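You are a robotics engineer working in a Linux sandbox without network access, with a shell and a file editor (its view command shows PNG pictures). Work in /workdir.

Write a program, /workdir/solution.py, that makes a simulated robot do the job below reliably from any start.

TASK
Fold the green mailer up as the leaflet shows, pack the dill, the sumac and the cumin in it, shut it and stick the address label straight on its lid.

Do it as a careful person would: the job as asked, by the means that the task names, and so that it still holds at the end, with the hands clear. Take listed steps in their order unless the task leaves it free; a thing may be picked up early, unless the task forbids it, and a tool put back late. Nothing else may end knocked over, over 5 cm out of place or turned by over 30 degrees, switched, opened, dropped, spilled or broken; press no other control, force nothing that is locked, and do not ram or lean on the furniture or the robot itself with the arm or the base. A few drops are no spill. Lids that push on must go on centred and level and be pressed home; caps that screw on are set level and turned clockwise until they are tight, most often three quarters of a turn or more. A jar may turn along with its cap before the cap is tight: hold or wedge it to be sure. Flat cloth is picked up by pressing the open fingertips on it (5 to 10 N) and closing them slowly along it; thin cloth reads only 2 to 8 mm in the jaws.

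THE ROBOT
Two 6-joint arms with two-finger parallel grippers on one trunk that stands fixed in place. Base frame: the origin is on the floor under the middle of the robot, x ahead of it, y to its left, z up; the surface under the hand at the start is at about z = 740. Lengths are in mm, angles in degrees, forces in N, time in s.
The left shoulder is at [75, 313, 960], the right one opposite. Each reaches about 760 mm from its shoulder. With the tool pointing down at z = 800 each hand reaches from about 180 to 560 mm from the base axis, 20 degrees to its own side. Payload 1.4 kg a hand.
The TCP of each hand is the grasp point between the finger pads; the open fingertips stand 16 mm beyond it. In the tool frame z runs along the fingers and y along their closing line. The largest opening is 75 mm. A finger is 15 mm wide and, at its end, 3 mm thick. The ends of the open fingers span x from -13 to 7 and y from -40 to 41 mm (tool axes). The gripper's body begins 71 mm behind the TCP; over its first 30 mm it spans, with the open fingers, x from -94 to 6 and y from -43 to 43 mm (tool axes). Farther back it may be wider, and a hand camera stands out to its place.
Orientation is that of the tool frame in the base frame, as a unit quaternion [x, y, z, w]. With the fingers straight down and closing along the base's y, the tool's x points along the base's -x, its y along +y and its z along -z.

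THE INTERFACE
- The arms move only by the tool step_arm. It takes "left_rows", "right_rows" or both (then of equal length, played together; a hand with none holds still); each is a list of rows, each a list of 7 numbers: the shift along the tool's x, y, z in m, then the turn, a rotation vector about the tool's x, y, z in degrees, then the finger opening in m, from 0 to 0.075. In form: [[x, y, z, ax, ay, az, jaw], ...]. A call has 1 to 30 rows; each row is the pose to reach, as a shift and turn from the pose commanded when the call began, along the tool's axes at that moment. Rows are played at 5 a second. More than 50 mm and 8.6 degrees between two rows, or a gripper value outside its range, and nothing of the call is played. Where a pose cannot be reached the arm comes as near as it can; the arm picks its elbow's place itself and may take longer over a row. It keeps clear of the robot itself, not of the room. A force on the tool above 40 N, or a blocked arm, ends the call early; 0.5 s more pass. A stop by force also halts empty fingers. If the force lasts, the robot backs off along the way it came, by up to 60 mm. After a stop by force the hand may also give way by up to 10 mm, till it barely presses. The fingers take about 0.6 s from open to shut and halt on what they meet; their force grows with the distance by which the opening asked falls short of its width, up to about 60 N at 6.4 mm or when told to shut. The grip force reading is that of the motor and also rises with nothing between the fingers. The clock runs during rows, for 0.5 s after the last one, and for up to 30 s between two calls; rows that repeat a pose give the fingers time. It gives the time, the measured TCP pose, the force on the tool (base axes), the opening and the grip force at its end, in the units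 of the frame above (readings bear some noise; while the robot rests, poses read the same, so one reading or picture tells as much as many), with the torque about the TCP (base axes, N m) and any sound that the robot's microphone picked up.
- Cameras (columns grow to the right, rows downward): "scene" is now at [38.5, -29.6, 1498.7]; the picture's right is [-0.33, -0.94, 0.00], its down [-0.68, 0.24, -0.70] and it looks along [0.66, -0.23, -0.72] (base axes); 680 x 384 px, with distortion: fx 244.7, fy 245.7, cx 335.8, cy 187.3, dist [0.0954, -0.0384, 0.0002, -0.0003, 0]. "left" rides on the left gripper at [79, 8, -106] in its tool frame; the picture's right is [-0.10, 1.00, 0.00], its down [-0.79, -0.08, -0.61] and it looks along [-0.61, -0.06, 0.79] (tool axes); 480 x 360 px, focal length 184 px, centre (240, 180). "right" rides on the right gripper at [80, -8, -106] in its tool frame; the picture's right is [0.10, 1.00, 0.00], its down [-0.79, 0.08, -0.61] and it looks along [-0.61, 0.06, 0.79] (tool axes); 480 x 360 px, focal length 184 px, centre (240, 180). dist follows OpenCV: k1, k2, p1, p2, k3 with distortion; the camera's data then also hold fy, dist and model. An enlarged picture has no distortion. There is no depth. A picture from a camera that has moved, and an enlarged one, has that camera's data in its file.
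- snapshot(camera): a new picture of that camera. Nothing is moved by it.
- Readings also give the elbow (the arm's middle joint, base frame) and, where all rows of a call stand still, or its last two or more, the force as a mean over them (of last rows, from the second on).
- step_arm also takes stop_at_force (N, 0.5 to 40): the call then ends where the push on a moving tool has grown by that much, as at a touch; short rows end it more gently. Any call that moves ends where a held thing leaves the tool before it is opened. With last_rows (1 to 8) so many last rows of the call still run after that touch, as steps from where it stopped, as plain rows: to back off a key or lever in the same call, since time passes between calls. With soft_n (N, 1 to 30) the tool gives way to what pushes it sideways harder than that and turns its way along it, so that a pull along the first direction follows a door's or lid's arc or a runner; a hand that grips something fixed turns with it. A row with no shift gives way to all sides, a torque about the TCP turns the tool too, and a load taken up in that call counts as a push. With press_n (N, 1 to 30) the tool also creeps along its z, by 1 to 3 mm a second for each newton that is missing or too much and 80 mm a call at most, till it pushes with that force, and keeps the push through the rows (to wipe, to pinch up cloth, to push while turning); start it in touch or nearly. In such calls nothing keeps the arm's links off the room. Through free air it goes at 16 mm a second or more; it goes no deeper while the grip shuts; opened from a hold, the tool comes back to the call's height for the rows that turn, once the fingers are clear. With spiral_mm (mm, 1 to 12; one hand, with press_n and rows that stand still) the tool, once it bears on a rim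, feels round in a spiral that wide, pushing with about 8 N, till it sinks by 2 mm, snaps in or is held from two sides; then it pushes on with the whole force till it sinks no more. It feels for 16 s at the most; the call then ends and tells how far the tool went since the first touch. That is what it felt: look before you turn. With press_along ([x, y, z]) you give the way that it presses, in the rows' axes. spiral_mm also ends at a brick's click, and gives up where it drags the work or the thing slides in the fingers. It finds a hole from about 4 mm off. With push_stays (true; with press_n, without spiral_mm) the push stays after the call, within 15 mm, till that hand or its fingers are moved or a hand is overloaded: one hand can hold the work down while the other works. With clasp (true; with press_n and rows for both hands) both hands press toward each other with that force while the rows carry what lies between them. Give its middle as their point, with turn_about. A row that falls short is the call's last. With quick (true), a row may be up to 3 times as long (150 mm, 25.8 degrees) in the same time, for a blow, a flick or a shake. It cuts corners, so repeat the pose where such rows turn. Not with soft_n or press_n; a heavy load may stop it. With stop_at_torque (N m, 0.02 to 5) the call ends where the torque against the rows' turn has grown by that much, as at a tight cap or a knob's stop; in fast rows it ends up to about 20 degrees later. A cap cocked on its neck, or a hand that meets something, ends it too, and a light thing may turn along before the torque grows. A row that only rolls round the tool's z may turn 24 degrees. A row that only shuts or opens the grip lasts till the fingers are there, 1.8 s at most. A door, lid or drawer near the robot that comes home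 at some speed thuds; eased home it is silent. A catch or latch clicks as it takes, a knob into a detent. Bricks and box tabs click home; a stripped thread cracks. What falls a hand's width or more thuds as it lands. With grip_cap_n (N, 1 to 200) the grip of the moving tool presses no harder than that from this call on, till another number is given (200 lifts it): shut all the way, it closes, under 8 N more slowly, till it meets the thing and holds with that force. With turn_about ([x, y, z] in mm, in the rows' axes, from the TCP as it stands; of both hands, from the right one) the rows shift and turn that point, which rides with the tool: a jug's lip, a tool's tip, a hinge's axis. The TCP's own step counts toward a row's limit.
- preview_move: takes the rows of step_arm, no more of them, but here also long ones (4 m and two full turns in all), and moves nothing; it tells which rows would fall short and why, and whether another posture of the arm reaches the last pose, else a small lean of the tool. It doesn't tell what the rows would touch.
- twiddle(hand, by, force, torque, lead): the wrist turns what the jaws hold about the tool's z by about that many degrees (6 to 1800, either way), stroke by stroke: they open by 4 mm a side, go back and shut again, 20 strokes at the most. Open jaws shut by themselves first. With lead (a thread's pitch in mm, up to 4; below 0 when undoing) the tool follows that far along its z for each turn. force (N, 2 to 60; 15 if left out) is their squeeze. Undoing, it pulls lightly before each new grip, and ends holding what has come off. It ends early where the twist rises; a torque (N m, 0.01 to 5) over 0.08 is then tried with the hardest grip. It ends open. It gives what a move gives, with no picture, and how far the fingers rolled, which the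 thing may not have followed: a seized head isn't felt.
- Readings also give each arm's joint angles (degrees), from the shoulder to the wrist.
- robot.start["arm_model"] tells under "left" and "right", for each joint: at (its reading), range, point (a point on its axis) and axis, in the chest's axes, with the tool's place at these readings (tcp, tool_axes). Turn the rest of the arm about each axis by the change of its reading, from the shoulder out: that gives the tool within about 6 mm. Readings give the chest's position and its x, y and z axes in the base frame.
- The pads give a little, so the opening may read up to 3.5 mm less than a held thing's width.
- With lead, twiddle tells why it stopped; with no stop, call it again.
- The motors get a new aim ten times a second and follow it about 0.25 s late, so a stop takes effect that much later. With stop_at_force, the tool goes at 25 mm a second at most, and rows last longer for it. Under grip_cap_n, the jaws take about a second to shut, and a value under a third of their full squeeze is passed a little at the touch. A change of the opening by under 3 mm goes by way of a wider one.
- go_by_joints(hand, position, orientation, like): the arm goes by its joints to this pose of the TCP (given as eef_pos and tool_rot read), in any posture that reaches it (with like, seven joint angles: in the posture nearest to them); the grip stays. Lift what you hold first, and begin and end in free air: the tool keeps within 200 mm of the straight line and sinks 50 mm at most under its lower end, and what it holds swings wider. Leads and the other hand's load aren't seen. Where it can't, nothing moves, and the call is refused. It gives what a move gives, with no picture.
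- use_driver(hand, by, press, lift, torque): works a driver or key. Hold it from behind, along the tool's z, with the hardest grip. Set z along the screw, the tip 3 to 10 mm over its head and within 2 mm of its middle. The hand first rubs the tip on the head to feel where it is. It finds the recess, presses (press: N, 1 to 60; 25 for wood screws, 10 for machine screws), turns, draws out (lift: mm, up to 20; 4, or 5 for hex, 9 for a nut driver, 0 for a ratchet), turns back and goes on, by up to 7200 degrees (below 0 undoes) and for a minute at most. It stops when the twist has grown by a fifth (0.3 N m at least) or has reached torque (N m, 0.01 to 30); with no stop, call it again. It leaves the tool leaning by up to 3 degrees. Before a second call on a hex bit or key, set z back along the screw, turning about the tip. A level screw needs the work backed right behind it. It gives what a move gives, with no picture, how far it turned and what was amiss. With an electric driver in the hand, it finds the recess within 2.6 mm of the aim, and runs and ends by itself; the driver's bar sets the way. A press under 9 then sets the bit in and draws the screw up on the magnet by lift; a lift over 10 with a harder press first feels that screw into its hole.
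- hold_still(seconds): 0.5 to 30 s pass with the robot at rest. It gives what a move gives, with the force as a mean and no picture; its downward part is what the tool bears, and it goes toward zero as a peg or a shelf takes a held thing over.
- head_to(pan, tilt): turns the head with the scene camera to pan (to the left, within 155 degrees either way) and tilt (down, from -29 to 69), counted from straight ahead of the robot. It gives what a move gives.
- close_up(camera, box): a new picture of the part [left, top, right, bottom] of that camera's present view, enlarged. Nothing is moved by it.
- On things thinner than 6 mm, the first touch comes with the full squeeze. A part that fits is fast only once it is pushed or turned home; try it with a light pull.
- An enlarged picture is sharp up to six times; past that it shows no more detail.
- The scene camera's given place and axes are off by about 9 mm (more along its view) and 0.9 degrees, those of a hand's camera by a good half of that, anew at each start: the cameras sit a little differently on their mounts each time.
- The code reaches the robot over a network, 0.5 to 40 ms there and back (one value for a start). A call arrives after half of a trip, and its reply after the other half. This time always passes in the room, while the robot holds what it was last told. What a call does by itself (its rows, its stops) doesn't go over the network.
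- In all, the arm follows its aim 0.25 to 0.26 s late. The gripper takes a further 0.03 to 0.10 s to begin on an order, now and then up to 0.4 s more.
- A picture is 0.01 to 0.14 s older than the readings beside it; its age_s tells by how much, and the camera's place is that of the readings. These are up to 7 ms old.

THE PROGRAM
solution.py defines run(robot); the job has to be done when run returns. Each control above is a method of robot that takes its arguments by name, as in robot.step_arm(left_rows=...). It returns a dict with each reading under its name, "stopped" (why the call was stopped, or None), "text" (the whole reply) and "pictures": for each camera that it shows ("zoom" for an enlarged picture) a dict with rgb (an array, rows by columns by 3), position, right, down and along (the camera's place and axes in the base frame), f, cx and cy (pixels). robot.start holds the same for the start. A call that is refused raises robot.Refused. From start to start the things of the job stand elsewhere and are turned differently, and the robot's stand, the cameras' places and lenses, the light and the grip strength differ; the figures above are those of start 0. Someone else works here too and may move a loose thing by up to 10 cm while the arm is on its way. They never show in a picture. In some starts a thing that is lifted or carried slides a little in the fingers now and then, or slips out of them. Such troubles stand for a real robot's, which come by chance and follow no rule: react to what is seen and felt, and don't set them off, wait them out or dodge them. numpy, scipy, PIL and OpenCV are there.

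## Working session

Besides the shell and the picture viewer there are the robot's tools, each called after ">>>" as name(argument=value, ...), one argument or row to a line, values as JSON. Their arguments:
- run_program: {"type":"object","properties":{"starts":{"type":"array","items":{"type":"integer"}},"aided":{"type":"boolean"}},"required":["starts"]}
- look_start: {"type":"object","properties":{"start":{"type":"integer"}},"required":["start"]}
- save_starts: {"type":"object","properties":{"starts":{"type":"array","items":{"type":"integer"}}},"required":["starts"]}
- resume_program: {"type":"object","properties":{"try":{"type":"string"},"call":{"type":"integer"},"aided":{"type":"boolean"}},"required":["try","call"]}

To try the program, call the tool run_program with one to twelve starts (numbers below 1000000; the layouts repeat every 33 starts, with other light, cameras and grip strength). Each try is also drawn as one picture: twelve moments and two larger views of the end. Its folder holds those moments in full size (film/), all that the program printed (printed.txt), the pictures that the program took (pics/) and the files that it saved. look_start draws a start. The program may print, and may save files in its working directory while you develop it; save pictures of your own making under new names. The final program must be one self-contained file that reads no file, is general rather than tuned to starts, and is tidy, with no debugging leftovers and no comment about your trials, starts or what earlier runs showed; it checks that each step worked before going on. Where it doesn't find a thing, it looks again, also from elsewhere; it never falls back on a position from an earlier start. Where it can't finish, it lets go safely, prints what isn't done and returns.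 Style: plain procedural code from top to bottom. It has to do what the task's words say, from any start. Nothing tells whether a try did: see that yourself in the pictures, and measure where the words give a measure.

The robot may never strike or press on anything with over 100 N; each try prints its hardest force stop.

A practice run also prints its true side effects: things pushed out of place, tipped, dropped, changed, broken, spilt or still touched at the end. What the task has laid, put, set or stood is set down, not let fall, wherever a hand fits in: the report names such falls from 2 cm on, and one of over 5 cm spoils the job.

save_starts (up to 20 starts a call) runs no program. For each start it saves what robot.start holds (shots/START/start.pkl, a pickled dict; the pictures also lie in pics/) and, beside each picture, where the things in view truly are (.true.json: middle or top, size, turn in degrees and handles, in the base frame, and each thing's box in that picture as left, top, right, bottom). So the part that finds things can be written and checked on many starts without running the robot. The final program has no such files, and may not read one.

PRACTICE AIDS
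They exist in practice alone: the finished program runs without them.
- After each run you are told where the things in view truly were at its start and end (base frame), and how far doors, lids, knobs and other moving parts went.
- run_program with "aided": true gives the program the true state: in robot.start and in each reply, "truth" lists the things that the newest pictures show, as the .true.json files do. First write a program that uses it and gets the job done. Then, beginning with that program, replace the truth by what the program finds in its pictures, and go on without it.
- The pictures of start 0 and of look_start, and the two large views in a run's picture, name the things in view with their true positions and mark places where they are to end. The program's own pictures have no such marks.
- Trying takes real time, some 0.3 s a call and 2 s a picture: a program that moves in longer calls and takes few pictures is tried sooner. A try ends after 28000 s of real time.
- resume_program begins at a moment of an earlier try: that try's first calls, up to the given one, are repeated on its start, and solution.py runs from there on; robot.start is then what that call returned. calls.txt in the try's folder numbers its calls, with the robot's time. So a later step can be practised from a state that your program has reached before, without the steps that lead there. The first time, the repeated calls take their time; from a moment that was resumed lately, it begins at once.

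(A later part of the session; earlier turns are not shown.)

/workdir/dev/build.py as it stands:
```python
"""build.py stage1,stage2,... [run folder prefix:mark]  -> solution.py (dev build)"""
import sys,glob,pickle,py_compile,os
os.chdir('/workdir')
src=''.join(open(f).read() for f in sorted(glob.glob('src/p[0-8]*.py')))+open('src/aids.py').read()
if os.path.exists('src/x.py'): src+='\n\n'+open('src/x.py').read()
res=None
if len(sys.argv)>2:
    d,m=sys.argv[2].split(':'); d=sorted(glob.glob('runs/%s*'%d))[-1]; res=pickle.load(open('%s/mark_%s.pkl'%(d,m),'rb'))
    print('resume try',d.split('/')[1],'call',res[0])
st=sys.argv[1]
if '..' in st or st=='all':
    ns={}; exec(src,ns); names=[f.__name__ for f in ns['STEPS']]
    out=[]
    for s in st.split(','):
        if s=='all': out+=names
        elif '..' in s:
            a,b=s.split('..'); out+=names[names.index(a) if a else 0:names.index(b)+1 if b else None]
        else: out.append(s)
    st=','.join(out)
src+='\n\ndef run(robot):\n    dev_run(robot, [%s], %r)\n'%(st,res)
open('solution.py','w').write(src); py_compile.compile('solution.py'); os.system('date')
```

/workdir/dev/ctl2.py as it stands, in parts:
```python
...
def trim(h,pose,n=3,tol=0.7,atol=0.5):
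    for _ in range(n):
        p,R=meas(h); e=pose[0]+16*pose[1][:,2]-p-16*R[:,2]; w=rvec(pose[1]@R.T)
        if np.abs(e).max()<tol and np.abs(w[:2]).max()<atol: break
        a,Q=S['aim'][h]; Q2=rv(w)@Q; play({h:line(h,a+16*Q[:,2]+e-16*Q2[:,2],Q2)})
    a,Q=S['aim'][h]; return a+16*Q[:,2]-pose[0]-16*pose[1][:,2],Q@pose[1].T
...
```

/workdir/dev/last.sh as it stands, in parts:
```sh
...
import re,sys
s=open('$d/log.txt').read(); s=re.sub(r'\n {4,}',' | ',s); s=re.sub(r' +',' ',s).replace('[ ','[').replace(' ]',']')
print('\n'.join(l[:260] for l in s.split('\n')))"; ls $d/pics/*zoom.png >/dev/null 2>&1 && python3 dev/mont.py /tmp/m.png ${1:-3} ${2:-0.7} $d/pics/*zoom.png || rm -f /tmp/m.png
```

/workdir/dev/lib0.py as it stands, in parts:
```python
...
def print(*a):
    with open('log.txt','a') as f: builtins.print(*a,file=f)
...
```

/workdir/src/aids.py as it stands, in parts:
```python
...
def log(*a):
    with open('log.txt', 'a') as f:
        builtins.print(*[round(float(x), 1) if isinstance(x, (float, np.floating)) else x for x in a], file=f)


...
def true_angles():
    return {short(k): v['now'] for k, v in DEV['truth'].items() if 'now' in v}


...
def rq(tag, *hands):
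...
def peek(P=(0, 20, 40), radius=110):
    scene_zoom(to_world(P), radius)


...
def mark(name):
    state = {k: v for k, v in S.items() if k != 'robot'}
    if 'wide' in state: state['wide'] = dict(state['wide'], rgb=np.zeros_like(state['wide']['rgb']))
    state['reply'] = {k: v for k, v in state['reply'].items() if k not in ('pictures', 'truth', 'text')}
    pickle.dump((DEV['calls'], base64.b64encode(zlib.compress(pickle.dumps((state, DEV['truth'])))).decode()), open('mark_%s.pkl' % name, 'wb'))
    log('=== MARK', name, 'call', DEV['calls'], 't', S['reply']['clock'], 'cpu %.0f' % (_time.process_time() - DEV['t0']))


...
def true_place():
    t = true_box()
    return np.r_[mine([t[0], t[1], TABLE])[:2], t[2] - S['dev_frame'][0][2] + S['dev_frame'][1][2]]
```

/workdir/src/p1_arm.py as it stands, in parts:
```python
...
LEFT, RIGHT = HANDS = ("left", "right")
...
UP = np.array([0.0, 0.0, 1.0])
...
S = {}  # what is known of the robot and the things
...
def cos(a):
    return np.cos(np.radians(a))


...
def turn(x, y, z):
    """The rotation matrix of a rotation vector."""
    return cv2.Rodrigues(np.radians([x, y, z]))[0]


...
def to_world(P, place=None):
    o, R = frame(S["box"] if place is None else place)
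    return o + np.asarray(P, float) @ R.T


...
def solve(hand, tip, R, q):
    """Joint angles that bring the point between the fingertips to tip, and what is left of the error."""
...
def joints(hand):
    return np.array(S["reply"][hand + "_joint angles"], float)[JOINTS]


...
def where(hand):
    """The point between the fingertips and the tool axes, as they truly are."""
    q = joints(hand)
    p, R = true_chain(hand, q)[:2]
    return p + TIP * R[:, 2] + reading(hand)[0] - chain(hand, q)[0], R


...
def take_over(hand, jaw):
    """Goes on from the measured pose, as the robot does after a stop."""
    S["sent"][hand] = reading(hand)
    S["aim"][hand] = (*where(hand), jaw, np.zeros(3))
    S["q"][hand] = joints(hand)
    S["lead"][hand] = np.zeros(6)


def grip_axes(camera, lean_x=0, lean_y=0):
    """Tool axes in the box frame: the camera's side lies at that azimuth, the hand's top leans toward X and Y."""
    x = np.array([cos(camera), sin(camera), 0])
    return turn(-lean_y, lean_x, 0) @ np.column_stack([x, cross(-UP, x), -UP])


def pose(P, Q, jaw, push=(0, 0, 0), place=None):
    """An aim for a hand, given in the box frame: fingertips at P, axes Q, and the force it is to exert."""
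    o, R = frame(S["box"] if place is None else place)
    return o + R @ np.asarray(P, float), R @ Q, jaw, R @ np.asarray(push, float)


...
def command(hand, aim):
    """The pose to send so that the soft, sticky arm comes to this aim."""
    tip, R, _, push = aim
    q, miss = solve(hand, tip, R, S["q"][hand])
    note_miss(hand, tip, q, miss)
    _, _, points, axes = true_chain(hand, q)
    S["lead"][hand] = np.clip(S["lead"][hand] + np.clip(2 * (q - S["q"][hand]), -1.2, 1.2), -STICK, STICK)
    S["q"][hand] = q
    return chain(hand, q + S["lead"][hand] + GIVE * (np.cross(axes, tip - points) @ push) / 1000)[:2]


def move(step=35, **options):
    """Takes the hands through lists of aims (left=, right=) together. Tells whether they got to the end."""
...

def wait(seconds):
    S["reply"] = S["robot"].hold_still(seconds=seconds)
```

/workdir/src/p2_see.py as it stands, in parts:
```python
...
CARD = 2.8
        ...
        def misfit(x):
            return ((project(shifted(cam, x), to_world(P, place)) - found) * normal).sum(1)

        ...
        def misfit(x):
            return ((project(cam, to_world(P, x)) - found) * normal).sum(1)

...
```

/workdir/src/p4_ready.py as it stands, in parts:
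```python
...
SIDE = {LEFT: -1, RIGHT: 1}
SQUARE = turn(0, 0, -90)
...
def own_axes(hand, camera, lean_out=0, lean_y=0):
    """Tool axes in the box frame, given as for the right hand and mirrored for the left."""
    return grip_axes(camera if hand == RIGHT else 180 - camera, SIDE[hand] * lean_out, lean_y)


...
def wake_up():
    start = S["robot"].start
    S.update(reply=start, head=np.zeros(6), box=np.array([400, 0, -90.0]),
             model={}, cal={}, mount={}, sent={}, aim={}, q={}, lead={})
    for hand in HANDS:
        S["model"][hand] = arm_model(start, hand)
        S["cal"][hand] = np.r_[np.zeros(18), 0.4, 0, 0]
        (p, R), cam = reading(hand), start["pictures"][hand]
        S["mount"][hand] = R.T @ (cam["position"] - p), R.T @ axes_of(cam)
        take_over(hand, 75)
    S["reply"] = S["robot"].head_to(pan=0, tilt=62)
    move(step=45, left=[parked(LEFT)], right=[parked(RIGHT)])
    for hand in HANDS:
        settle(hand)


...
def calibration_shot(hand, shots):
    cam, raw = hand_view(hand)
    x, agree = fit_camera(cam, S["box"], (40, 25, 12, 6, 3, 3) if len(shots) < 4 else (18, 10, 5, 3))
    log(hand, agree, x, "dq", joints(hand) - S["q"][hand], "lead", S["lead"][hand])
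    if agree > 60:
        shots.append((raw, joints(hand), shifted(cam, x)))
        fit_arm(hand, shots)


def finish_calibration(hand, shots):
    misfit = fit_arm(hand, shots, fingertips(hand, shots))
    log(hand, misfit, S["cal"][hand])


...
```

>>> run_program(
  starts=[27,19,18],
  aided=true,
)

```text
start 27: the program ran to its end; ended at 83 s after 59 calls; force stops 0; side effects: none; picture: runs/028_start27/film.png
truly, at the start (base frame, mm): green mailer middle [412.0, 40.0, 741.0], turned -95.0 degrees; dill middle [583.0, 469.0, 759.0], turned 109.0 degrees; green mailer inside top [416.0, 40.0, 743.0], turned -95.0 degrees; sumac middle [503.0, 441.0, 759.0], turned 109.0 degrees; cumin middle [422.0, 414.0, 759.0], turned 109.0 degrees; address label middle [474.0, -328.0, 815.0], turned -94.0 degrees; label feeder middle [521.0, -331.0, 777.0], turned -94.0 degrees; green mailer right inner wall middle [397.0, -138.0, 741.0], turned to 0.0 degrees (shut 90.0, open 0.0); green mailer right wall top middle [399.0, -109.0, 741.0], turned to -0.0 degrees (shut 90.0, open 0.0); white parcel board middle [503.0, 441.0, 744.0], turned 109.0 degrees; green mailer right outer wall middle [402.0, -79.0, 741.0], turned to -0.0 degrees (shut 90.0, open 0.0); green mailer right front ear middle [332.0, -63.0, 741.0], turned to -0.0 degrees (shut 90.0, open 0.0); green mailer right back ear middle [474.0, -75.0, 741.0], turned to 0.0 degrees (shut 90.0, open 0.0)
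truly, at the end (base frame, mm): green mailer middle [355.0, 42.0, 742.0], turned -91.0 degrees; dill middle [583.0, 469.0, 759.0], turned 109.0 degrees; green mailer inside top [359.0, 42.0, 743.0], turned -91.0 degrees; sumac middle [503.0, 441.0, 759.0], turned 109.0 degrees; cumin middle [422.0, 414.0, 759.0], turned 109.0 degrees; green mailer right outer wall middle [353.0, -78.0, 742.0], turned to -0.0 degrees (shut 90.0, open 0.0); green mailer right wall top middle [352.0, -108.0, 742.0], turned to 0.4 degrees (shut 90.0, open 0.0); green mailer left outer wall middle [358.0, 162.0, 742.0], turned to 0.0 degrees (shut 90.0, open 0.0); green mailer left wall top middle [358.0, 192.0, 742.0], turned to 0.2 degrees (shut 90.0, open 0.0); green mailer right inner wall middle [351.0, -137.0, 742.0], turned to -0.0 degrees (shut 90.0, open 0.0); green mailer left front ear middle [286.0, 153.0, 742.0], turned to 0.0 degrees (shut 90.0, open 0.0); green mailer right front ear middle [281.0, -66.0, 742.0], turned to 0.0 degrees (shut 90.0, open 0.0); green mailer left inner wall middle [359.0, 221.0, 742.0], turned to -0.0 degrees (shut 90.0, open 0.0); green mailer right back ear middle [424.0, -69.0, 742.0], turned to 0.0 degrees (shut 90.0, open 0.0); green mailer left back ear middle [429.0, 150.0, 742.0], turned to 0.0 degrees (shut 90.0, open 0.0); green mailer front wall middle [282.0, 44.0, 742.0], turned to 0.1 degrees (shut 90.0, open 0.0)
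truly, parts that move: green mailer right inner wall turns from 90 (shut) to 0 (open) degrees: 0 at the start, 0 to 0 on the way, -0 at the end; green mailer right wall top turns from 90 (shut) to 0 (open) degrees: -0 at the start, -0 to 0.4 on the way, 0.4 at the end; green mailer right outer wall turns from 90 (shut) to 0 (open) degrees: -0 at the start, -0.1 to -0 on the way, -0 at the end; green mailer right front ear turns from 90 (shut) to 0 (open) degrees: -0 at the start, -0 to -0 on the way, 0 at the end; green mailer right back ear turns from 90 (shut) to 0 (open) degrees: 0 at the start, 0 to 0 on the way, 0 at the end; green mailer left inner wall turns from 90 (shut) to 0 (open) degrees: -0 at the start, -0 to -0 on the way, -0 at the end; green mailer left wall top turns from 90 (shut) to 0 (open) degrees: -0 at the start, -0 to 0.2 on the way, 0.2 at the end; green mailer left front ear turns from 90 (shut) to 0 (open) degrees: -0 at the start, -0 to -0 on the way, 0 at the end

start 19: the program ran to its end; ended at 86 s after 61 calls; force stops 0; side effects: none; picture: runs/028_start19/film.png
truly, at the start (base frame, mm): green mailer middle [365.0, -44.0, 741.0], turned -89.0 degrees; dill middle [336.0, 478.0, 759.0], turned -147.0 degrees; green mailer inside top [369.0, -44.0, 743.0], turned -89.0 degrees; sumac middle [382.0, 406.0, 759.0], turned -147.0 degrees; cumin middle [429.0, 335.0, 759.0], turned -147.0 degrees; address label middle [399.0, -329.0, 815.0], turned -109.0 degrees; green mailer front wall middle [293.0, -44.0, 741.0], turned to 0.0 degrees (shut 90.0, open 0.0); green mailer left front ear middle [293.0, 65.0, 741.0], turned to -0.0 degrees (shut 90.0, open 0.0); green mailer left outer wall middle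 [364.0, 76.0, 741.0], turned to -0.0 degrees (shut 90.0, open 0.0); green mailer right front ear middle [295.0, -154.0, 741.0], turned to -0.0 degrees (shut 90.0, open 0.0); green mailer left wall top middle [364.0, 106.0, 741.0], turned to -0.0 degrees (shut 90.0, open 0.0); green mailer back wall middle [439.0, -43.0, 741.0], turned to -0.0 degrees (shut 90.0, open 0.0); green mailer left inner wall middle [364.0, 135.0, 741.0], turned to -0.0 degrees (shut 90.0, open 0.0); green mailer left back ear middle [436.0, 67.0, 741.0], turned to 0.0 degrees (shut 90.0, open 0.0); green mailer right outer wall middle [367.0, -164.0, 741.0], turned to -0.0 degrees (shut 90.0, open 0.0); green mailer right wall top middle [367.0, -194.0, 741.0], turned to -0.0 degrees (shut 90.0, open 0.0)
truly, at the end (base frame, mm): green mailer middle [307.0, -34.0, 742.0], turned -90.0 degrees; green mailer inside top [311.0, -34.0, 743.0], turned -90.0 degrees; sumac middle [382.0, 406.0, 759.0], turned -147.0 degrees; green mailer left outer wall middle [307.0, 86.0, 742.0], turned to -0.0 degrees (shut 90.0, open 0.0); green mailer right outer wall middle [307.0, -154.0, 742.0], turned to -0.0 degrees (shut 90.0, open 0.0); green mailer left wall top middle [307.0, 115.0, 742.0], turned to 0.4 degrees (shut 90.0, open 0.0); green mailer right wall top middle [306.0, -184.0, 742.0], turned to 0.4 degrees (shut 90.0, open 0.0); green mailer left inner wall middle [307.0, 144.0, 742.0], turned to -0.0 degrees (shut 90.0, open 0.0); green mailer left front ear middle [236.0, 76.0, 742.0], turned to 0.1 degrees (shut 90.0, open 0.0); green mailer right front ear middle [235.0, -144.0, 742.0], turned to 0.0 degrees (shut 90.0, open 0.0); green mailer right inner wall middle [306.0, -213.0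, 742.0], turned to -0.0 degrees (shut 90.0, open 0.0); green mailer right back ear middle [378.0, -144.0, 742.0], turned to 0.0 degrees (shut 90.0, open 0.0); green mailer left back ear middle [378.0, 75.0, 742.0], turned to 0.0 degrees (shut 90.0, open 0.0); green mailer front wall middle [234.0, -34.0, 742.0], turned to 0.1 degrees (shut 90.0, open 0.0); green mailer back wall middle [380.0, -35.0, 742.0], turned to -0.0 degrees (shut 90.0, open 0.0); green mailer right lid wing middle [451.0, -136.0, 742.0], turned to 0.0 degrees (shut 90.0, open 0.0)
truly, parts that move: green mailer front wall turns from 90 (shut) to 0 (open) degrees: 0 at the start, 0 to 0.1 on the way, 0.1 at the end; green mailer left front ear turns from 90 (shut) to 0 (open) degrees: -0 at the start, -0 to 0.1 on the way, 0.1 at the end; green mailer left outer wall turns from 90 (shut) to 0 (open) degrees: -0 at the start, -0 to -0 on the way, -0 at the end; green mailer right front ear turns from 90 (shut) to 0 (open) degrees: -0 at the start, -0 to -0 on the way, 0 at the end; green mailer left wall top turns from 90 (shut) to 0 (open) degrees: -0 at the start, -0 to 0.4 on the way, 0.4 at the end; green mailer back wall turns from 90 (shut) to 0 (open) degrees: -0 at the start, -0 to -0 on the way, -0 at the end; green mailer left inner wall turns from 90 (shut) to 0 (open) degrees: -0 at the start, -0 to -0 on the way, -0 at the end; green mailer left back ear turns from 90 (shut) to 0 (open) degrees: 0 at the start, 0 to 0 on the way, 0 at the end

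start 18: the program ran to its end; ended at 82 s after 57 calls; force stops 0; side effects: none; picture: runs/028_start18/film.png
truly, at the start (base frame, mm): green mailer middle [470.0, -54.0, 741.0], turned -122.0 degrees; dill middle [479.0, 249.0, 759.0], turned 15.0 degrees; green mailer inside top [473.0, -57.0, 743.0], turned -122.0 degrees; sumac middle [456.0, 330.0, 759.0], turned 15.0 degrees; cumin middle [434.0, 412.0, 759.0], turned 15.0 degrees; address label middle [458.0, -417.0, 815.0], turned -54.0 degrees; green mailer left front ear middle [467.0, 77.0, 741.0], turned to -0.0 degrees (shut 90.0, open 0.0); green mailer front wall middle [408.0, -16.0, 741.0], turned to 0.0 degrees (shut 90.0, open 0.0); white parcel board middle [456.0, 330.0, 744.0], turned 15.0 degrees; green mailer left outer wall middle [533.0, 47.0, 741.0], turned to -0.0 degrees (shut 90.0, open 0.0); green mailer left wall top middle [549.0, 73.0, 741.0], turned to -0.0 degrees (shut 90.0, open 0.0); green mailer left inner wall middle [564.0, 97.0, 741.0], turned to -0.0 degrees (shut 90.0, open 0.0); label feeder middle [497.0, -389.0, 777.0], turned -54.0 degrees; green mailer right front ear middle [351.0, -110.0, 741.0], turned to -0.0 degrees (shut 90.0, open 0.0); green mailer left back ear middle [588.0, 1.0, 741.0], turned to 0.0 degrees (shut 90.0, open 0.0); green mailer right inner wall middle [375.0, -206.0, 741.0], turned to 0.0 degrees (shut 90.0, open 0.0)
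truly, at the end (base frame, mm): green mailer middle [358.0, -45.0, 742.0], turned -96.0 degrees; dill middle [479.0, 249.0, 759.0], turned 15.0 degrees; green mailer inside top [362.0, -45.0, 743.0], turned -96.0 degrees; sumac middle [456.0, 330.0, 759.0], turned 15.0 degrees; cumin middle [434.0, 412.0, 759.0], turned 15.0 degrees; address label middle [458.0, -417.0, 815.0], turned -54.0 degrees; green mailer right outer wall middle [345.0, -164.0, 742.0], turned to -0.0 degrees (shut 90.0, open 0.0); green mailer right wall top middle [342.0, -194.0, 742.0], turned to 0.4 degrees (shut 90.0, open 0.0); green mailer left outer wall middle [372.0, 74.0, 742.0], turned to 0.0 degrees (shut 90.0, open 0.0); green mailer left front ear middle [299.0, 72.0, 742.0], turned to 0.1 degrees (shut 90.0, open 0.0); green mailer left wall top middle [375.0, 104.0, 742.0], turned to 0.2 degrees (shut 90.0, open 0.0); green mailer right inner wall middle [338.0, -223.0, 742.0], turned to -0.0 degrees (shut 90.0, open 0.0); green mailer right front ear middle [275.0, -146.0, 742.0], turned to 0.1 degrees (shut 90.0, open 0.0); green mailer left inner wall middle [378.0, 133.0, 742.0], turned to -0.0 degrees (shut 90.0, open 0.0); green mailer right back ear middle [417.0, -162.0, 742.0], turned to 0.0 degrees (shut 90.0, open 0.0); green mailer left back ear middle [441.0, 56.0, 742.0], turned to 0.0 degrees (shut 90.0, open 0.0)
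truly, parts that move: green mailer left front ear turns from 90 (shut) to 0 (open) degrees: -0 at the start, -0 to 0.1 on the way, 0.1 at the end; green mailer front wall turns from 90 (shut) to 0 (open) degrees: 0 at the start, 0 to 0 on the way, 0 at the end; green mailer left outer wall turns from 90 (shut) to 0 (open) degrees: -0 at the start, -0 to -0 on the way, 0 at the end; green mailer left wall top turns from 90 (shut) to 0 (open) degrees: -0 at the start, -0 to 0.2 on the way, 0.2 at the end; green mailer left inner wall turns from 90 (shut) to 0 (open) degrees: -0 at the start, -0 to -0 on the way, -0 at the end; green mailer right front ear turns from 90 (shut) to 0 (open) degrees: -0 at the start, -0 to 0.1 on the way, 0.1 at the end; green mailer left back ear turns from 90 (shut) to 0 (open) degrees: 0 at the start, 0 to 0 on the way, 0 at the end; green mailer right inner wall turns from 90 (shut) to 0 (open) degrees: 0 at the start, 0 to 0 on the way, -0 at the end
```

```bash
cd /workdir; cat > dev/l.sh <<'E'
#!/bin/bash
# l.sh [from-mark] [cols] [scale]: logs of the last run's tries, montage of their pictures
cd /workdir; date; n=$(ls runs | tail -1 | cut -d_ -f1)
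for d in runs/${n}_*; do echo "##### $d"; python3 - "$d" "$1" <<'P'
import re,sys
s=open(sys.argv[1]+'/log.txt').read()
if sys.argv[2] and 'MARK '+sys.argv[2] in s: s=s[s.index('=== MARK '+sys.argv[2]):]
s=re.sub(r'\n {4,}',' | ',s); s=re.sub(r' +',' ',s).replace('[ ','[').replace(' ]',']'); s=re.sub(r'(\d)\.(?=[ \]])',r'\1',s).replace('-0 ','0 ').replace('-0]','0]')
print('\n'.join(l[:330] for l in s.split('\n')))
P
done
E
chmod +x dev/l.sh; dev/l.sh
```

```text
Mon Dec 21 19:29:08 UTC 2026
##### runs/028_start18
=== MARK wake_up call 4 t 4.9 cpu 0
frame [479.7 -46.7 -121.6] true [470 -54 -122] head [18.2 0.6 -23.6 -0.6 0.6 0.3] edge 326.8 -0.2
=== MARK survey call 6 t 4.9 cpu 0
left 170 [10.5 5 -13.7 -1.5 -0.6 -1.6] dq [-0.1 0.5 -1.1 1.1 -0.3 -0.3] lead [0.1 0.2 -0.1 1.3 -0.6 -0.5]
left 213 [3.5 -0.7 -1.2 0.3 0.1 -0.1] dq [0.1 -0.1 0.4 -0.9 0.2 0] lead [0.1 -0.2 0.1 -1.3 0.6 0.5]
left 194 [2.8 0.1 -0.3 -0.3 -0.4 0] dq [0.1 -0.2 -0.2 1.1 0.2 0] lead [0.1 0.2 -0.1 1.3 0.6 0.5]
left 174 [-0.8 -3.4 0.4 0.2 -0.1 -0.3] dq [0 0.1 0.1 -0.5 0 -0.2] lead [-0.1 -0.2 0.1 -1.3 -0.6 0.5]
left 212 [0.4 -0.8 1.3 0.1 0 0.1] dq [-0.1 -0.5 0.8 -0.6 0.2 0.2] lead [-0.1 0.2 -0.1 0.4 -0.6 -0.5]
left 89 [-1.1 -0.9 1.5 0.1 -0.1 0] dq [0.1 -0.1 0 -0.2 -0.2 -0.2] lead [0.1 0.2 -0.1 -1.3 0.2 0.5]
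left 154 [-0.3 -0.3 0.1 -0.3 0.1 0] dq [0.1 0 -0.4 1.2 -0.2 0] lead [0.1 0.2 0 1.3 0.6 -0.5]
left 165 [1 -0.1 -0.7 0.4 0.2 0.2] dq [0.1 0.1 -0.2 -0.2 0 0.3] lead [0.1 -0.2 0.1 -1.3 0.6 -0.5]
left 206 [0.3 0.2 0.3 -0.1 -0.1 0.3] dq [-0.1 0.2 -0.4 0.7 0.2 -0.1] lead [-0.1 0.2 -0.1 1.3 -0.6 -0.5]
left 183 [-1 -1 0.3 -0.3 0.1 0.1] dq [0 0 -0.1 -0.4 0.1 0.1] lead [0.1 0.2 -0.1 -1.3 0.6 -0.5]
left 150 [-0.2 1.2 -0.1 0.1 0 0.1] dq [-0.2 -0.7 1.3 -0.2 -0.3 -0.1] lead [0.1 0.2 -0.1 1.3 -0.6 -0.5]
left [0.9 1.4 0.8 1.4 1 0.9 1.3 1.3 1.2 2.2 0.8] [-0.6 -0.4 0.8 -1.2 -1.7 -2.1 6.9 5.8 -1.3 0.6 -0.6 0.1 0.2 -2.7 10.9 0 -0.2 -0.1 0.4 0.2 0.5]
right 143 [8.3 12.4 9.3 -0.9 -2 0.2] dq [0 -0.5 0.1 0.9 -0.3 0.2] lead [0.1 0.2 -0.1 1.2 -0.6 -0.5]
right 160 [-1.9 -4.2 -0.6 -0.1 0.2 -0.2] dq [0.1 0.3 -0.6 -0.1 -0.2 -0.3] lead [0.1 -0.2 0.1 -1.3 -0.4 0.5]
right 172 [3 3.7 -0.6 0.3 -0.2 0.1] dq [0.1 -0.1 -0.1 1 0.2 -0.2] lead [0.1 0.2 -0.1 1.3 0.6 0.5]
right 166 [-0.8 1.2 -1.6 -0.4 -0.3 0.2] dq [-0.1 0.3 -0.7 -0.1 -0.2 -0.3] lead [-0.1 -0.2 0.1 -1.3 -0.6 0.5]
right 174 [-1.6 -0.6 -0.8 0.3 -0.1 -0.2] dq [-0.3 0 -0.3 0.8 0.3 0.3] lead [-0.1 0.2 -0.1 1.3 -0.6 -0.5]
right 83 [-0.8 -3 0 0 0.1 0.1] dq [0.2 0 -0.2 -0.3 0 -0.2] lead [0.1 0.2 -0.1 -1.3 -0.6 0.5]
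right 134 [-0.4 0.4 0.2 0.2 0.2 0] dq [0.2 0.2 -0.5 -0.4 0 0.1] lead [0.1 -0.1 0.1 -1.3 0.6 -0.5]
right 141 [0.8 0.4 0.1 -0.1 0.1 -0.2] dq [0.1 -0.1 -0.1 -0.1 0.1 0.5] lead [0.1 -0.2 0.1 -1.3 0.6 -0.5]
right 196 [-1.6 -0.6 -1 0.3 0 -0.3] dq [-0.2 0.1 0 0.6 0.3 0] lead [-0.1 0.2 -0.1 1.3 -0.6 -0.5]
right 173 [-1.1 -0.6 0 0.3 -0.1 -0.3] dq [0 -0.3 0.5 -0.5 -0.1 0.1] lead [0.1 0.2 0.1 -1.3 0.6 -0.5]
right 86 [1.4 1 0.4 0.1 -0.2 0.3] dq [0.1 -0.1 0.2 0.5 0 -0.2] lead [0.1 0.2 -0.1 1.3 -0.6 0.5]
right [1.1 1.6 1.1 2 0.9 2.1 1.2 1.1 1.3 1.8 1.6] [0.8 0.1 0.2 -1.4 1.4 0.8 6.8 5.1 0.8 -0.2 -0.2 0.1 -1.2 -0.9 -5.6 -0.1 -0.1 -0.2 0.1 0.6 0.4]
=== MARK calibrate_arms call 52 t 69.2 cpu 8
edge [326.8 0] goal [347 -40 -89.8]
#53 t73 over L tip [-122.4 -4.8 16.6] err [-0.4 -4.8 0.6] rot [-1 0 0] F [1 -1 1] op 0.0 g40
#53 t73 over R tip [120.4 -2.8 12.6] err [-1.6 -2.8 -2.7] rot [0 0 0] F [0 0 1] op 0.0 g40 | box [479.7 -46.7 -121.6] z0 tilt0 off [0 0 0] 
#54 t74 down L tip [-121.9 -0.6 3.3] err [0.1 -0.6 -1.5] rot [0 0 0] F [0 -3 9] op 0.0 g40
#54 t74 down R tip [119.3 -0.5 2.6] err [-2.7 -0.5 -1.4] rot [0 0 0] F [0 0 13] op 0.0 g39 | box [479.7 -46.7 -121.6] z0 tilt0 off [0 0 0] 
#55 t80 dragged L tip [-38.3 -168.2 4.1] err [1.7 12.6 0.3] rot [3 -1 0] F [-1 5 3] op 0.0 g40
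#55 t80 dragged R tip [158.2 -46.8 3.7] err [-9.3 5.5 -0.1] rot [1 2 0] F [-3 3 5] op 0.0 g39 | box [370.6 -38.5 -95.6] z0 tilt0 off [50.1 -97.2 26] 
#56 t82 off L tip [-121.1 -0.4 61.4] err [0.9 -0.4 0.3] rot [0 0 0] F [0 -1 -2] op 0.0 g40
#56 t82 off R tip [120.8 -1.2 60.7] err [-1.2 -1.2 -0.4] rot [0 0 0] F [0 0 -2] op 0.0 g39 | box [367.6 -38.5 -95.6] z1 tilt0 off [-1.4 20.6 -5.8] 
located [369.2 -38 -96] 99 | box [367.6 -38.5 -95.6] z1 tilt0 off [0.7 -1.5 0.5] 
=== MARK square_blank call 57 t 81.7 cpu 8

##### runs/028_start19
=== MARK wake_up call 4 t 5.0 cpu 0
frame [362.1 -51.5 -89.1] true [365 -44 -89] head [4 -4 -12.3 0.5 0 -0.1] edge 213.8 -0.2
=== MARK survey call 6 t 5.0 cpu 0
left 183 [8.3 -4.3 -5.4 3.6 2.7 -1.2] dq [-0.1 0 0 0.4 -0.2 -0.1] lead [0.1 0.2 -0.1 1.3 -0.6 -0.5]
left 157 [5.1 0 -1.6 0.4 -0.2 -0.1] dq [0 -0.2 -0.1 -0.2 0.2 -0.5] lead [0.1 -0.2 0.1 -1.3 0.6 0.5]
left 127 [-0.9 -0.3 -0.3 0.1 -0.2 -0.1] dq [-0.1 0.1 0 0.5 0.1 -0.2] lead [0.1 0.2 -0.1 1.3 0.6 0.5]
left 126 [-1.2 -2.4 -1.4 0.3 -0.2 -0.2] dq [-0.1 0.2 -0.2 -0.5 -0.2 -0.3] lead [-0.1 -0.2 0.1 -1.3 -0.6 0.5]
left 120 [-0.9 -0.7 1 -0.1 0.1 0] dq [-0.1 -0.1 0.1 -0.6 0.3 0.1] lead [-0.1 0.2 -0.1 -0.1 -0.6 -0.5]
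left 62 [-1.2 0.2 0.1 0.1 0 0.2] dq [0.2 0 -0.2 -0.4 0.1 -0.2] lead [0.1 0.2 -0.1 -1.3 0.6 0.5]
left 127 [-1 -0.9 -0.1 -0.1 0 0.2] dq [0 -0.1 -0.1 0.8 -0.4 -0.1] lead [0.1 0.2 -0.1 1.3 0.6 -0.5]
left 148 [1 0.5 -1.8 0.3 0.3 0.2] dq [0 0.1 -0.2 -0.4 -0.2 0.4] lead [0.1 -0.2 0.1 -1.3 0.6 -0.5]
left 205 [-0.5 0.3 -0.1 -0.1 0 0.3] dq [-0.2 -0.1 0.1 0.6 0.2 0.2] lead [-0.1 0.2 -0.1 1.3 -0.6 -0.5]
left 158 [-0.5 0.5 0 -0.2 0.1 0.3] dq [-0.1 -0.1 -0.2 -0.3 -0.2 -0.1] lead [0.1 0.2 -0.1 -1.3 0.6 -0.5]
left 174 [0.3 1.3 1.2 0 -0.2 0.2] dq [0 -0.1 0.1 0.7 -0.1 0.4] lead [0.1 0.2 -0.1 1.3 -0.6 -0.5]
left 105 [2.3 0.2 0.8 0.1 -0.2 -0.2] dq [0 0 0 1 -0.2 -0.3] lead [0.1 0.2 -0.1 1.3 -0.6 0.5]
left [1 1.4 0.9 2 0.7 0.8 1.4 1.6 0.7 1.3 1.4 2] [-0.2 0.6 0.9 4 0.1 -1.3 15.9 -10.1 -2.5 0.4 -1.1 0 -2.3 0.7 6.7 0 -0.3 0 0.4 0.3 0.5]
right 188 [-4.6 -3 -0.5 -0.4 -0.2 1.8] dq [0.1 0.5 -0.7 -0.6 -0.3 -0.1] lead [0.1 0.2 -0.1 -0.6 -0.6 -0.5]
right 158 [6.1 1.4 1.6 -0.4 0 0] dq [0 0.4 -0.4 -0.3 -0.3 -0.2] lead [0.1 -0.2 0.1 -1.3 -0.1 0.5]
right 128 [2.3 1 -0.6 -0.2 -0.2 -0.1] dq [0.1 0.1 0 0.4 -0.1 -0.2] lead [0.1 0.2 -0.1 1.3 0.6 0.5]
right 121 [0.1 0.9 -0.6 -0.4 0.1 0.3] dq [0 0.1 -0.1 -0.4 0 -0.4] lead [-0.1 -0.2 0.1 -1.3 -0.6 0.5]
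right 117 [-0.2 0.3 0.1 -0.1 0.4 0] dq [0 -0.1 0.3 0.1 0.4 0.6] lead [-0.1 0.2 -0.1 1.3 -0.6 -0.5]
right 69 [-1.3 -0.5 0.2 -0.1 0 -0.2] dq [0.1 0 0 -0.5 0 0] lead [0.1 0.2 -0.1 -1.3 -0.6 0.5]
right 129 [0 -1 -0.1 0.3 0 -0.1] dq [0.1 0.1 -0.2 0.6 -0.2 0] lead [0.1 0.2 0.1 0 0.6 -0.5]
right 157 [-0.4 -0.2 -1.3 -0.1 0 -0.2] dq [0.1 0.2 0 -0.8 0.2 0.1] lead [0.1 -0.2 0.1 -1.3 0.6 -0.5]
right 201 [-0.4 -1.1 -0.7 0.2 0.1 -0.2] dq [0 0.3 -0.3 0.6 0.2 0.3] lead [-0.1 0.2 -0.1 1.3 -0.6 -0.5]
right 160 [-0.7 0 -0.6 0.2 0.1 -0.2] dq [-0.1 0.1 0.1 -0.6 -0.1 0.1] lead [0.1 0.2 0.1 -1.3 0.6 -0.5]
right 169 [0 -0.9 0.1 0 -0.1 -0.1] dq [-0.1 0 -0.1 0.6 -0.4 0.2] lead [0.1 0.2 -0.1 1.3 -0.1 -0.5]
right 104 [1.9 0.7 0.3 -0.2 -0.3 0.2] dq [0.1 0 -0.3 1 -0.4 -0.2] lead [0.1 0.2 -0.1 1.3 -0.6 0.5]
right [1.2 0.8 0.5 1.7 0.4 1.1 1 1 0.9 1.1 0.6 2.1] [0.2 -0.1 0.8 0.5 -0.1 -1.2 3.3 -8.4 -0.8 -0.2 -0.5 0 -4.2 5.8 2.2 0.4 -0.3 -0.3 0.2 0.5 0.5]
=== MARK calibrate_arms call 56 t 75.9 cpu 9
edge [213.8 0] goal [282 -40 -89.8]
#57 t79 over L tip [-121.4 -2.3 16.2] err [0.6 -2.3 1.2] rot [0 0 0] F [-1 0 1] op 0.0 g41
#57 t79 over R tip [121.7 -3.4 14.8] err [-0.3 -3.4 -0.2] rot [-1 0 0] F [0 0 1] op 0.0 g42 | box [362.1 -51.5 -89.1] z0 tilt0 off [0 0 0] 
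#58 t80 down L tip [-120.8 0 3.6] err [1.2 0 -0.2] rot [0 0 0] F [-1 -4 11] op 0.0 g41
#58 t80 down R tip [120.2 0.3 3.2] err [-1.8 0.3 -0.7] rot [0 0 0] F [-1 1 15] op 0.0 g41 | box [362.1 -51.5 -89.1] z0 tilt0 off [0 0 0] 
#59 t84 dragged L tip [-126.4 -62.9 4.8] err [8.3 15.7 1] rot [4 -2 -1] F [1 6 7] op 0.0 g41
#59 t84 dragged R tip [105.7 -69.9 4] err [-3.6 11.5 0.2] rot [3 0 0] F [-1 4 4] op 0.0 g41 | box [307.1 -43.4 -91.1] z0 tilt0 off [-9 -54.9 -2] 
#60 t86 off L tip [-123.7 1.6 60.2] err [-1.7 1.6 -0.9] rot [1 1 0] F [1 1 -3] op 0.0 g41
#60 t86 off R tip [124.3 1.3 60.6] err [2.3 1.3 -0.4] rot [1 -1 0] F [0 -1 -3] op 0.0 g41 | box [304.2 -41.4 -90.1] z1 tilt0 off [1.5 22.2 -0.3] 
located [304 -42.6 -89.8] 131 | box [304.2 -41.4 -90.1] z1 tilt0 off [-1.2 0.2 -0.3] 
=== MARK square_blank call 61 t 85.9 cpu 9

##### runs/028_start27
=== MARK wake_up call 4 t 5.0 cpu 0
frame [420.2 35.3 -95.4] true [412 40 -95] head [11.4 -5.6 -11.3 0.1 0.4 0.3] edge 273.9 0.2
=== MARK survey call 6 t 5.0 cpu 1
left 188 [1.2 0.8 -11.1 -1.1 2.8 4.8] dq [0.2 0.1 0 0.4 -0.1 0.2] lead [0.1 0.2 -0.1 1.1 -0.6 -0.5]
left 168 [2.3 1.3 -1.6 0.1 0.2 -0.2] dq [0.1 0.1 -0.3 -0.3 -0.2 -0.1] lead [0.1 -0.2 0.1 -1.3 -0.2 0.5]
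left 148 [0.7 -0.3 -1.2 -0.1 -0.8 0.1] dq [0.1 0 0.3 0.5 0.1 -0.1] lead [0.1 0.2 -0.1 1.3 0.6 0.5]
left 164 [-1 -2.8 -0.5 0.4 0.2 -0.3] dq [-0.1 0 0.1 -0.7 -0.2 0] lead [-0.1 -0.2 0.1 -1.3 -0.6 0.5]
left 127 [-0.8 0.3 0.5 0.1 0.2 0] dq [0 -0.2 0.4 0.1 0.3 0.7] lead [-0.1 0.2 -0.1 1.3 -0.6 -0.5]
left 77 [-1.6 -1.8 0.6 0.2 -0.2 0.2] dq [0.1 0.1 -0.1 -0.2 0 -0.3] lead [0.1 0.2 -0.1 -1.3 -0.6 0.5]
left 135 [0.4 0 0 -0.3 0 0] dq [0.1 0 0.2 -0.1 -0.1 0.1] lead [0.1 0.2 0.1 -0.7 0.6 -0.5]
left 154 [0.2 -0.1 -2.1 0.2 0.2 0.1] dq [-0.1 0 -0.1 -0.5 -0.1 0.1] lead [0.1 -0.2 0.1 -1.3 0.6 -0.5]
left 207 [0.3 0.4 0.2 -0.2 0 0.2] dq [-0.1 -0.1 0.2 0.6 0.3 0.1] lead [-0.1 0.2 -0.1 1.3 -0.6 -0.5]
left 175 [-0.8 0.7 -0.2 -0.2 0 0.3] dq [0.1 -0.1 0.2 -0.7 0.2 0.3] lead [0.1 0.2 0.1 -1.3 0.6 -0.5]
left 103 [1.5 -0.4 0.2 0.1 -0.3 -0.3] dq [0.1 0.1 -0.1 0.7 0.1 0] lead [0.1 0.2 -0.1 1.3 -0.6 0.5]
left [0.7 1 1 1.5 0.8 1.8 1.1 1.5 1.1 1.3 1.5] [-0.3 -0.3 0.8 1 -2.3 4.2 16.4 1.9 -1.3 0.5 -0.2 0 -0.9 -0.5 7.8 -0.1 -0.4 -0.5 0.2 0.5 0.4]
right 188 [10.1 -7.2 -0.9 -1.6 1.8 -1.1] dq [0.1 -0.2 -0.1 0.8 -0.2 0] lead [0.1 0.2 -0.1 1.3 -0.6 -0.5]
right 171 [3.7 -3.1 -0.1 -0.1 0.6 0.2] dq [-0.1 0.3 -0.3 -0.4 -0.1 -0.4] lead [0.1 -0.2 0.1 -1.3 0.6 0.5]
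right 150 [1.1 1.2 0.2 0 0 -0.1] dq [0.1 -0.2 0.2 0.7 0.2 -0.1] lead [0.1 0.2 -0.1 1.3 0.6 0.5]
right 146 [-0.9 2.2 0.1 -0.3 0.1 0.2] dq [-0.1 0.3 -0.2 -0.5 -0.2 -0.1] lead [-0.1 -0.2 0.1 -1.3 -0.6 0.5]
right 127 [1.2 -1.2 0.9 -0.2 0.3 -0.2] dq [-0.1 0 -0.1 -0.1 0.4 0.2] lead [-0.1 0.2 -0.1 0.5 -0.6 -0.5]
right 72 [-0.8 -0.3 0.4 0 -0.1 -0.1] dq [0.1 0.1 -0.1 -0.4 -0.1 -0.2] lead [0.1 0.2 -0.1 -1.3 0.3 0.5]
right 124 [-0.9 0 -0.7 0.1 0.1 0.1] dq [0.1 0 0.4 1 -0.3 -0.1] lead [0.1 0.2 -0.1 1.3 0.6 -0.5]
right 152 [0.3 -0.4 -1.7 -0.3 0 -0.2] dq [0.1 0.1 0 -0.7 0.1 0.1] lead [0.1 -0.2 0.1 -1.3 0.6 -0.5]
right 204 [-0.2 0 0 0.2 0 -0.3] dq [-0.1 0 -0.1 0.9 0.3 0.2] lead [-0.1 0.2 -0.1 1.3 -0.6 -0.5]
right 168 [-0.4 -0.6 0.1 0.3 0.1 -0.3] dq [0.1 0 -0.1 -0.6 0 0.1] lead [0.1 0.2 -0.1 -1.3 0.6 -0.5]
right 165 [0.1 -0.8 0.7 0 -0.1 -0.2] dq [-0.1 -0.1 0.2 0.6 -0.3 -0.1] lead [0.1 0.2 -0.1 1.3 -0.6 -0.5]
right 100 [1.8 1.1 0.7 -0.2 -0.3 0.4] dq [0.1 -0.2 0.7 0.3 -0.2 -0.1] lead [0.1 0.2 -0.1 1.3 -0.6 0.5]
right [1.3 1 1.2 1.6 1 0.8 1.3 1.6 0.9 1.8 1 2.1] [-0.3 0 0.6 2.2 -0.7 1 17.4 -5.5 -2.2 -0.3 -0.7 0 -3 -1.4 1.8 0.3 0.1 -0.1 0.4 0.3 0.7]
=== MARK calibrate_arms call 54 t 73.0 cpu 8
edge [273.9 0] goal [342 35.3 -90.2]
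#55 t76 over L tip [-121.7 -2.1 15.8] err [0.3 -2.1 0.5] rot [0 0 0] F [0 0 1] op 0.0 g44
#55 t76 over R tip [121.9 -1.7 14.2] err [-0.1 -1.7 -1] rot [0 0 0] F [0 -1 1] op 0.2 g44 | box [420.2 35.3 -95.4] z0 tilt0 off [0 0 0] 
#56 t78 down L tip [-120.5 0.5 3.3] err [1.5 0.5 -0.8] rot [0 0 0] F [0 0 8] op 0.0 g43
#56 t78 down R tip [120.2 1.1 3.3] err [-1.8 1.1 -0.6] rot [0 0 0] F [0 0 14] op 0.2 g45 | box [420.2 35.3 -95.4] z0 tilt0 off [0 0 0] 
#57 t81 dragged L tip [-111.3 -79.2 3.9] err [2.9 9.6 0.1] rot [2 -1 0] F [0 3 3] op 0.0 g43
#57 t81 dragged R tip [120.8 -54.8 4.5] err [-8 12.1 0.7] rot [3 2 0] F [-2 5 6] op 0.2 g45 | box [364.2 38.7 -91.4] z0 tilt0 off [1.9 -56 4] 
#58 t83 off L tip [-123 0.6 60.8] err [-1 0.6 -0.3] rot [0 0 0] F [0 0 -2] op 0.0 g44
#58 t83 off R tip [125.4 1.2 60.4] err [3.4 1.2 -0.6] rot [0 -1 0] F [0 1 -1] op 0.2 g44 | box [363.2 37.7 -91.4] z1 tilt0 off [-2.5 21.2 -1.2] 
located [363.2 37.1 -91.5] 113 | box [363.2 37.7 -91.4] z1 tilt0 off [-0.6 -0.1 0.2] 
=== MARK square_blank call 59 t 83.1 cpu 8
```

```bash
cd /workdir; cat > src/p3_box.py <<'E'


# ---------------------------------------------------------------- the mailer's panels

# For each panel: the panel that it hangs on, a point of the crease in the flat blank, and the crease's direction.
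CREASES = {"front": ("base", (0, -46.5), (-1, 0, 0)), "back": ("base", (0, 46.5), (1, 0, 0)),
           "lid": ("back", (0, 99), (1, 0, 0)), "tuck": ("lid", (0, 188), (1, 0, 0))}
for _hand, _side in ((LEFT, -1), (RIGHT, 1)):
    for _name, _parent, _x in (("front ear", "front", 89.5), ("back ear", "back", 89.5), ("outer", "base", 93),
                               ("top", _hand + " outer", 145.7), ("inner", _hand + " top", 152.8), ("wing", "lid", 81.7)):
        CREASES[_hand + " " + _name] = (_parent, (_side * _x, 0), (0, -_side, 0))


def panel(fold, name):
    """Shift and turn that take a panel from the flat blank to where these crease angles put it."""
    if name == "base":
        return np.zeros(3), np.eye(3)
    parent, (x, y), axis = CREASES[name]
    p, R = panel(fold, parent)
    Q, o = turn(*np.multiply(axis, fold.get(name, 0))), np.array([x, y, CARD / 2])
    return p + R @ (o - Q @ o), R @ Q


def on(fold, name, P):
    p, R = panel(fold, name)
    return p + np.asarray(P, float) @ R.T
E
python3 - <<'E'
s=open('/workdir/src/p1_arm.py').read()
s=s.replace('''    S["lead"][hand] = np.zeros(6)
''','''    S["lead"][hand] = np.zeros(6)
    S["bias"][hand] = np.zeros(3)
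''').replace("q, miss = solve(hand, tip, R, S[\"q\"][hand])","q, miss = solve(hand, tip + S[\"bias\"][hand], R, S[\"q\"][hand])")
s=s.replace('''def wait(seconds):''','''def trim(hand, within=1.2):
    """Corrects what a hand in free air is still off its aim."""
    for _ in range(3):
        error = S["aim"][hand][0] - where(hand)[0]
        if np.abs(error).max() < within:
            break
        S["bias"][hand] = np.clip(S["bias"][hand] + 0.8 * error, -12, 12)
        move(**{hand: [S["aim"][hand]]})


def travel(**paths):
    """A move through free air."""
    for hand in paths:
        S["bias"][hand] = np.zeros(3)
    return move(step=45, **paths)


def wait(seconds):''')
open('/workdir/src/p1_arm.py','w').write(s)
s=open('/workdir/src/p4_ready.py').read()
s=s.replace("lead={})","lead={}, bias={}, fold={})").replace('    log(hand, agree, x, "dq", joints(hand) - S["q"][hand], "lead", S["lead"][hand])\n','').replace('log(hand, misfit, S["cal"][hand])','log(hand, len(misfit), misfit.mean(), misfit.max(), S["cal"][hand][12:15])')
open('/workdir/src/p4_ready.py','w').write(s)
E
cat >> src/aids.py <<'E'


LONG = {'fw': 'front', 'bw': 'back', 'lid': 'lid', 'tuck': 'tuck'}
for _h in HANDS:
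    for _a, _b in (('fe', 'front ear'), ('be', 'back ear'), ('ow', 'outer'), ('wt', 'top'), ('iw', 'inner'), ('wg', 'wing')):
        LONG[_h[0] + _a] = _h + ' ' + _b


def locate():
    if 'dev_frame' in S:
        S['box'] = true_place()
        S['fold'].update({LONG[k]: v for k, v in true_angles().items()})
E
cat > src/p5_fold.py <<'E'


# ---------------------------------------------------------------- folding

def fingertip(P, Q, push=(0, 0, 0), place=None):
    """An aim that puts the lowest corner of the shut fingertips at the height of P."""
    corners = np.array([(x, y, 0) for x in (-7, 5) for y in (-3, 3)]) @ Q.T
    return pose(np.asarray(P, float) - corners[:, 2].min() * UP, Q, 0, push, place)


def drag_aim(hand, place, z, push):
    P = to_world([SIDE[hand] * 122, 0, z], place)
    Q = own_axes(hand, 0, 12, -np.clip((P[0] - 390) / 8, 0, 22))
    return fingertip([0, 0, z], Q, SQUARE.T @ push, [P[0], P[1], -90])


def drag(goal):
    """Slides the blank over the table with both hands' fingertips pressed on its side walls."""
    held, none, down = S["box"], np.zeros(3), -10 * UP
    travel(**{hand: [drag_aim(hand, held, z, none) for z in (110, 14)] for hand in HANDS})
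    move(step=6, **{hand: [drag_aim(hand, held, CARD, none), drag_aim(hand, held, CARD, down)] for hand in HANDS})
    for _ in range(4):
        error, path = goal - S["box"], {}
        if (np.abs(error) < [3, 10, 2]).all():
            break
        for hand in HANDS:
            way = drag_aim(hand, held + error, CARD, none)[0] - drag_aim(hand, held, CARD, none)[0]
            pull = 3.5 * way / max(np.linalg.norm(way), 12)
            path[hand] = [drag_aim(hand, held + error * t, CARD, down + pull) for t in (0, 0.33, 0.67, 1, 1)]
        move(step=10, **path)
        held, S["box"] = held + error, goal
        locate()
        log("dragged", S["box"] - goal)
    feet = {hand: np.r_[where(hand)[0][:2], S["aim"][hand][0][2]] for hand in HANDS}
    move(step=25, **{hand: [(feet[hand] + z * UP, S["aim"][hand][1], 0, push) for z, push in ((0, down), (4, none), (60, none))]
                     for hand in HANDS})
    locate()
    rq("off", *HANDS)


def edge_at(y):
    return S["edge"][0] + S["edge"][1] * y


def square_blank():
    """Lays the blank square to the robot, with its front wall over the table's edge."""
    y = np.clip(S["box"][1], -40, 40)
    goal = np.array([max(min(edge_at(y) + 68, 345), edge_at(y) + 25), y, -90 - np.degrees(S["edge"][1])])
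    log("edge", S["edge"], "goal", goal)
    drag(goal)


def raise_lid():
    """Tips the blank over the table's edge, gets a finger under the tuck flap and lifts the back wall by it."""
    edge = edge_at(S["box"][1]) - S["box"][0]
    spot = np.array([30, max(edge - 22, -91), CARD])
    press, lever, pin = grip_axes(0, 5, 18), grip_axes(-90, -55, 0), grip_axes(0, 12, 0)
    under = np.array([-52, 192, 22])
    travel(right=[fingertip(spot + z * UP, press) for z in (60, 10)],
           left=[pose(under + [-110, 0, 70], lever, 0), pose(under + [-95, 0, 0], lever, 0)])
    trim(RIGHT)
    rq("over", *HANDS)
    move(step=2.5, right=[fingertip(spot, press), fingertip(spot + [0, 1, -0.38 * (edge - spot[1])], press)])
    rq("tipped", RIGHT); peek()
    move(step=25, left=[pose(under, lever, 0)])
    rq("under", LEFT)
    move(step=5, right=[fingertip(spot + 12 * UP, press)])
    rq("let", RIGHT); peek()
    spot = np.array([30, 22, CARD])
    move(right=[fingertip(spot + z * UP, pin) for z in (55, 22)])
    move(step=5, right=[fingertip(spot, pin), fingertip(spot, pin, -22 * UP)])
    rq("pinned", *HANDS)
    for angles in ((10, 18, 26, 34), (42, 50, 58), (66, 74)):
        path = []
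        for angle in angles:
            fold = {"back": angle, "lid": min(14, angle * 0.7)}
            normal = panel(fold, "tuck")[1][:, 2]
            path.append(pose(on(fold, "tuck", [-52, 200, -6 - 18 * cos(angle + 14)]), lever, 0, 2.5 * normal))
        move(step=14, left=path)
        rq("lift", *HANDS)
    peek()
    move(step=20, left=[pose(on({"back": angle}, "tuck", [x, 200, z]), lever, 0)
                        for angle, x, z in ((62, -52, -12), (50, -52, -22), (42, -52, -28), (42, -150, -28))])
    move(step=20, right=[fingertip(spot, pin), fingertip(spot + [0, -20, 50], pin)])
    locate()
    rq("raised", *HANDS); peek()


STEPS = [wake_up, survey, calibrate_arms, square_blank, raise_lid]
E
python3 dev/build.py all; time python3 dev/mock2.py 27 19 3 13 5 18 30
```

```text
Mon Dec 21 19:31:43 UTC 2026
START 27
calls 42 clock 95
START 19
calls 42 clock 95
START 3
call 32 right body 8 bodyc row 17
call 33 right body 9 bodyc row 3
call 35 right body 8 bodyc row 4
calls 42 clock 96
START 13
calls 40 clock 92
UNREACH left [-152.6  145.9   85.4] [  7.6  79.2  19.   81.2  43.8 -15.8] 12.9
UNREACH left [-123.2  192.    22. ] [ 6.8 89.6 19.  59.7 35.8 13.3] 13.1
UNREACH left [-52.  201.8  17.2] [13.7 90.4 19.  48.8 37.7 25.2] 21.5
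UNREACH left [-52.  180.2  82.3] [14.2 83.3 19.  57.4 37.5 24.3] 6.5
START 5
calls 41 clock 95
START 18
calls 40 clock 94
START 30
call 32 right body 13 bodyc row 17
call 33 right body 14 bodyc row 3
call 35 right body 12 bodyc row 4
calls 42 clock 95
real	0m25.794s
user	0m25.755s
sys	0m0.144s
```

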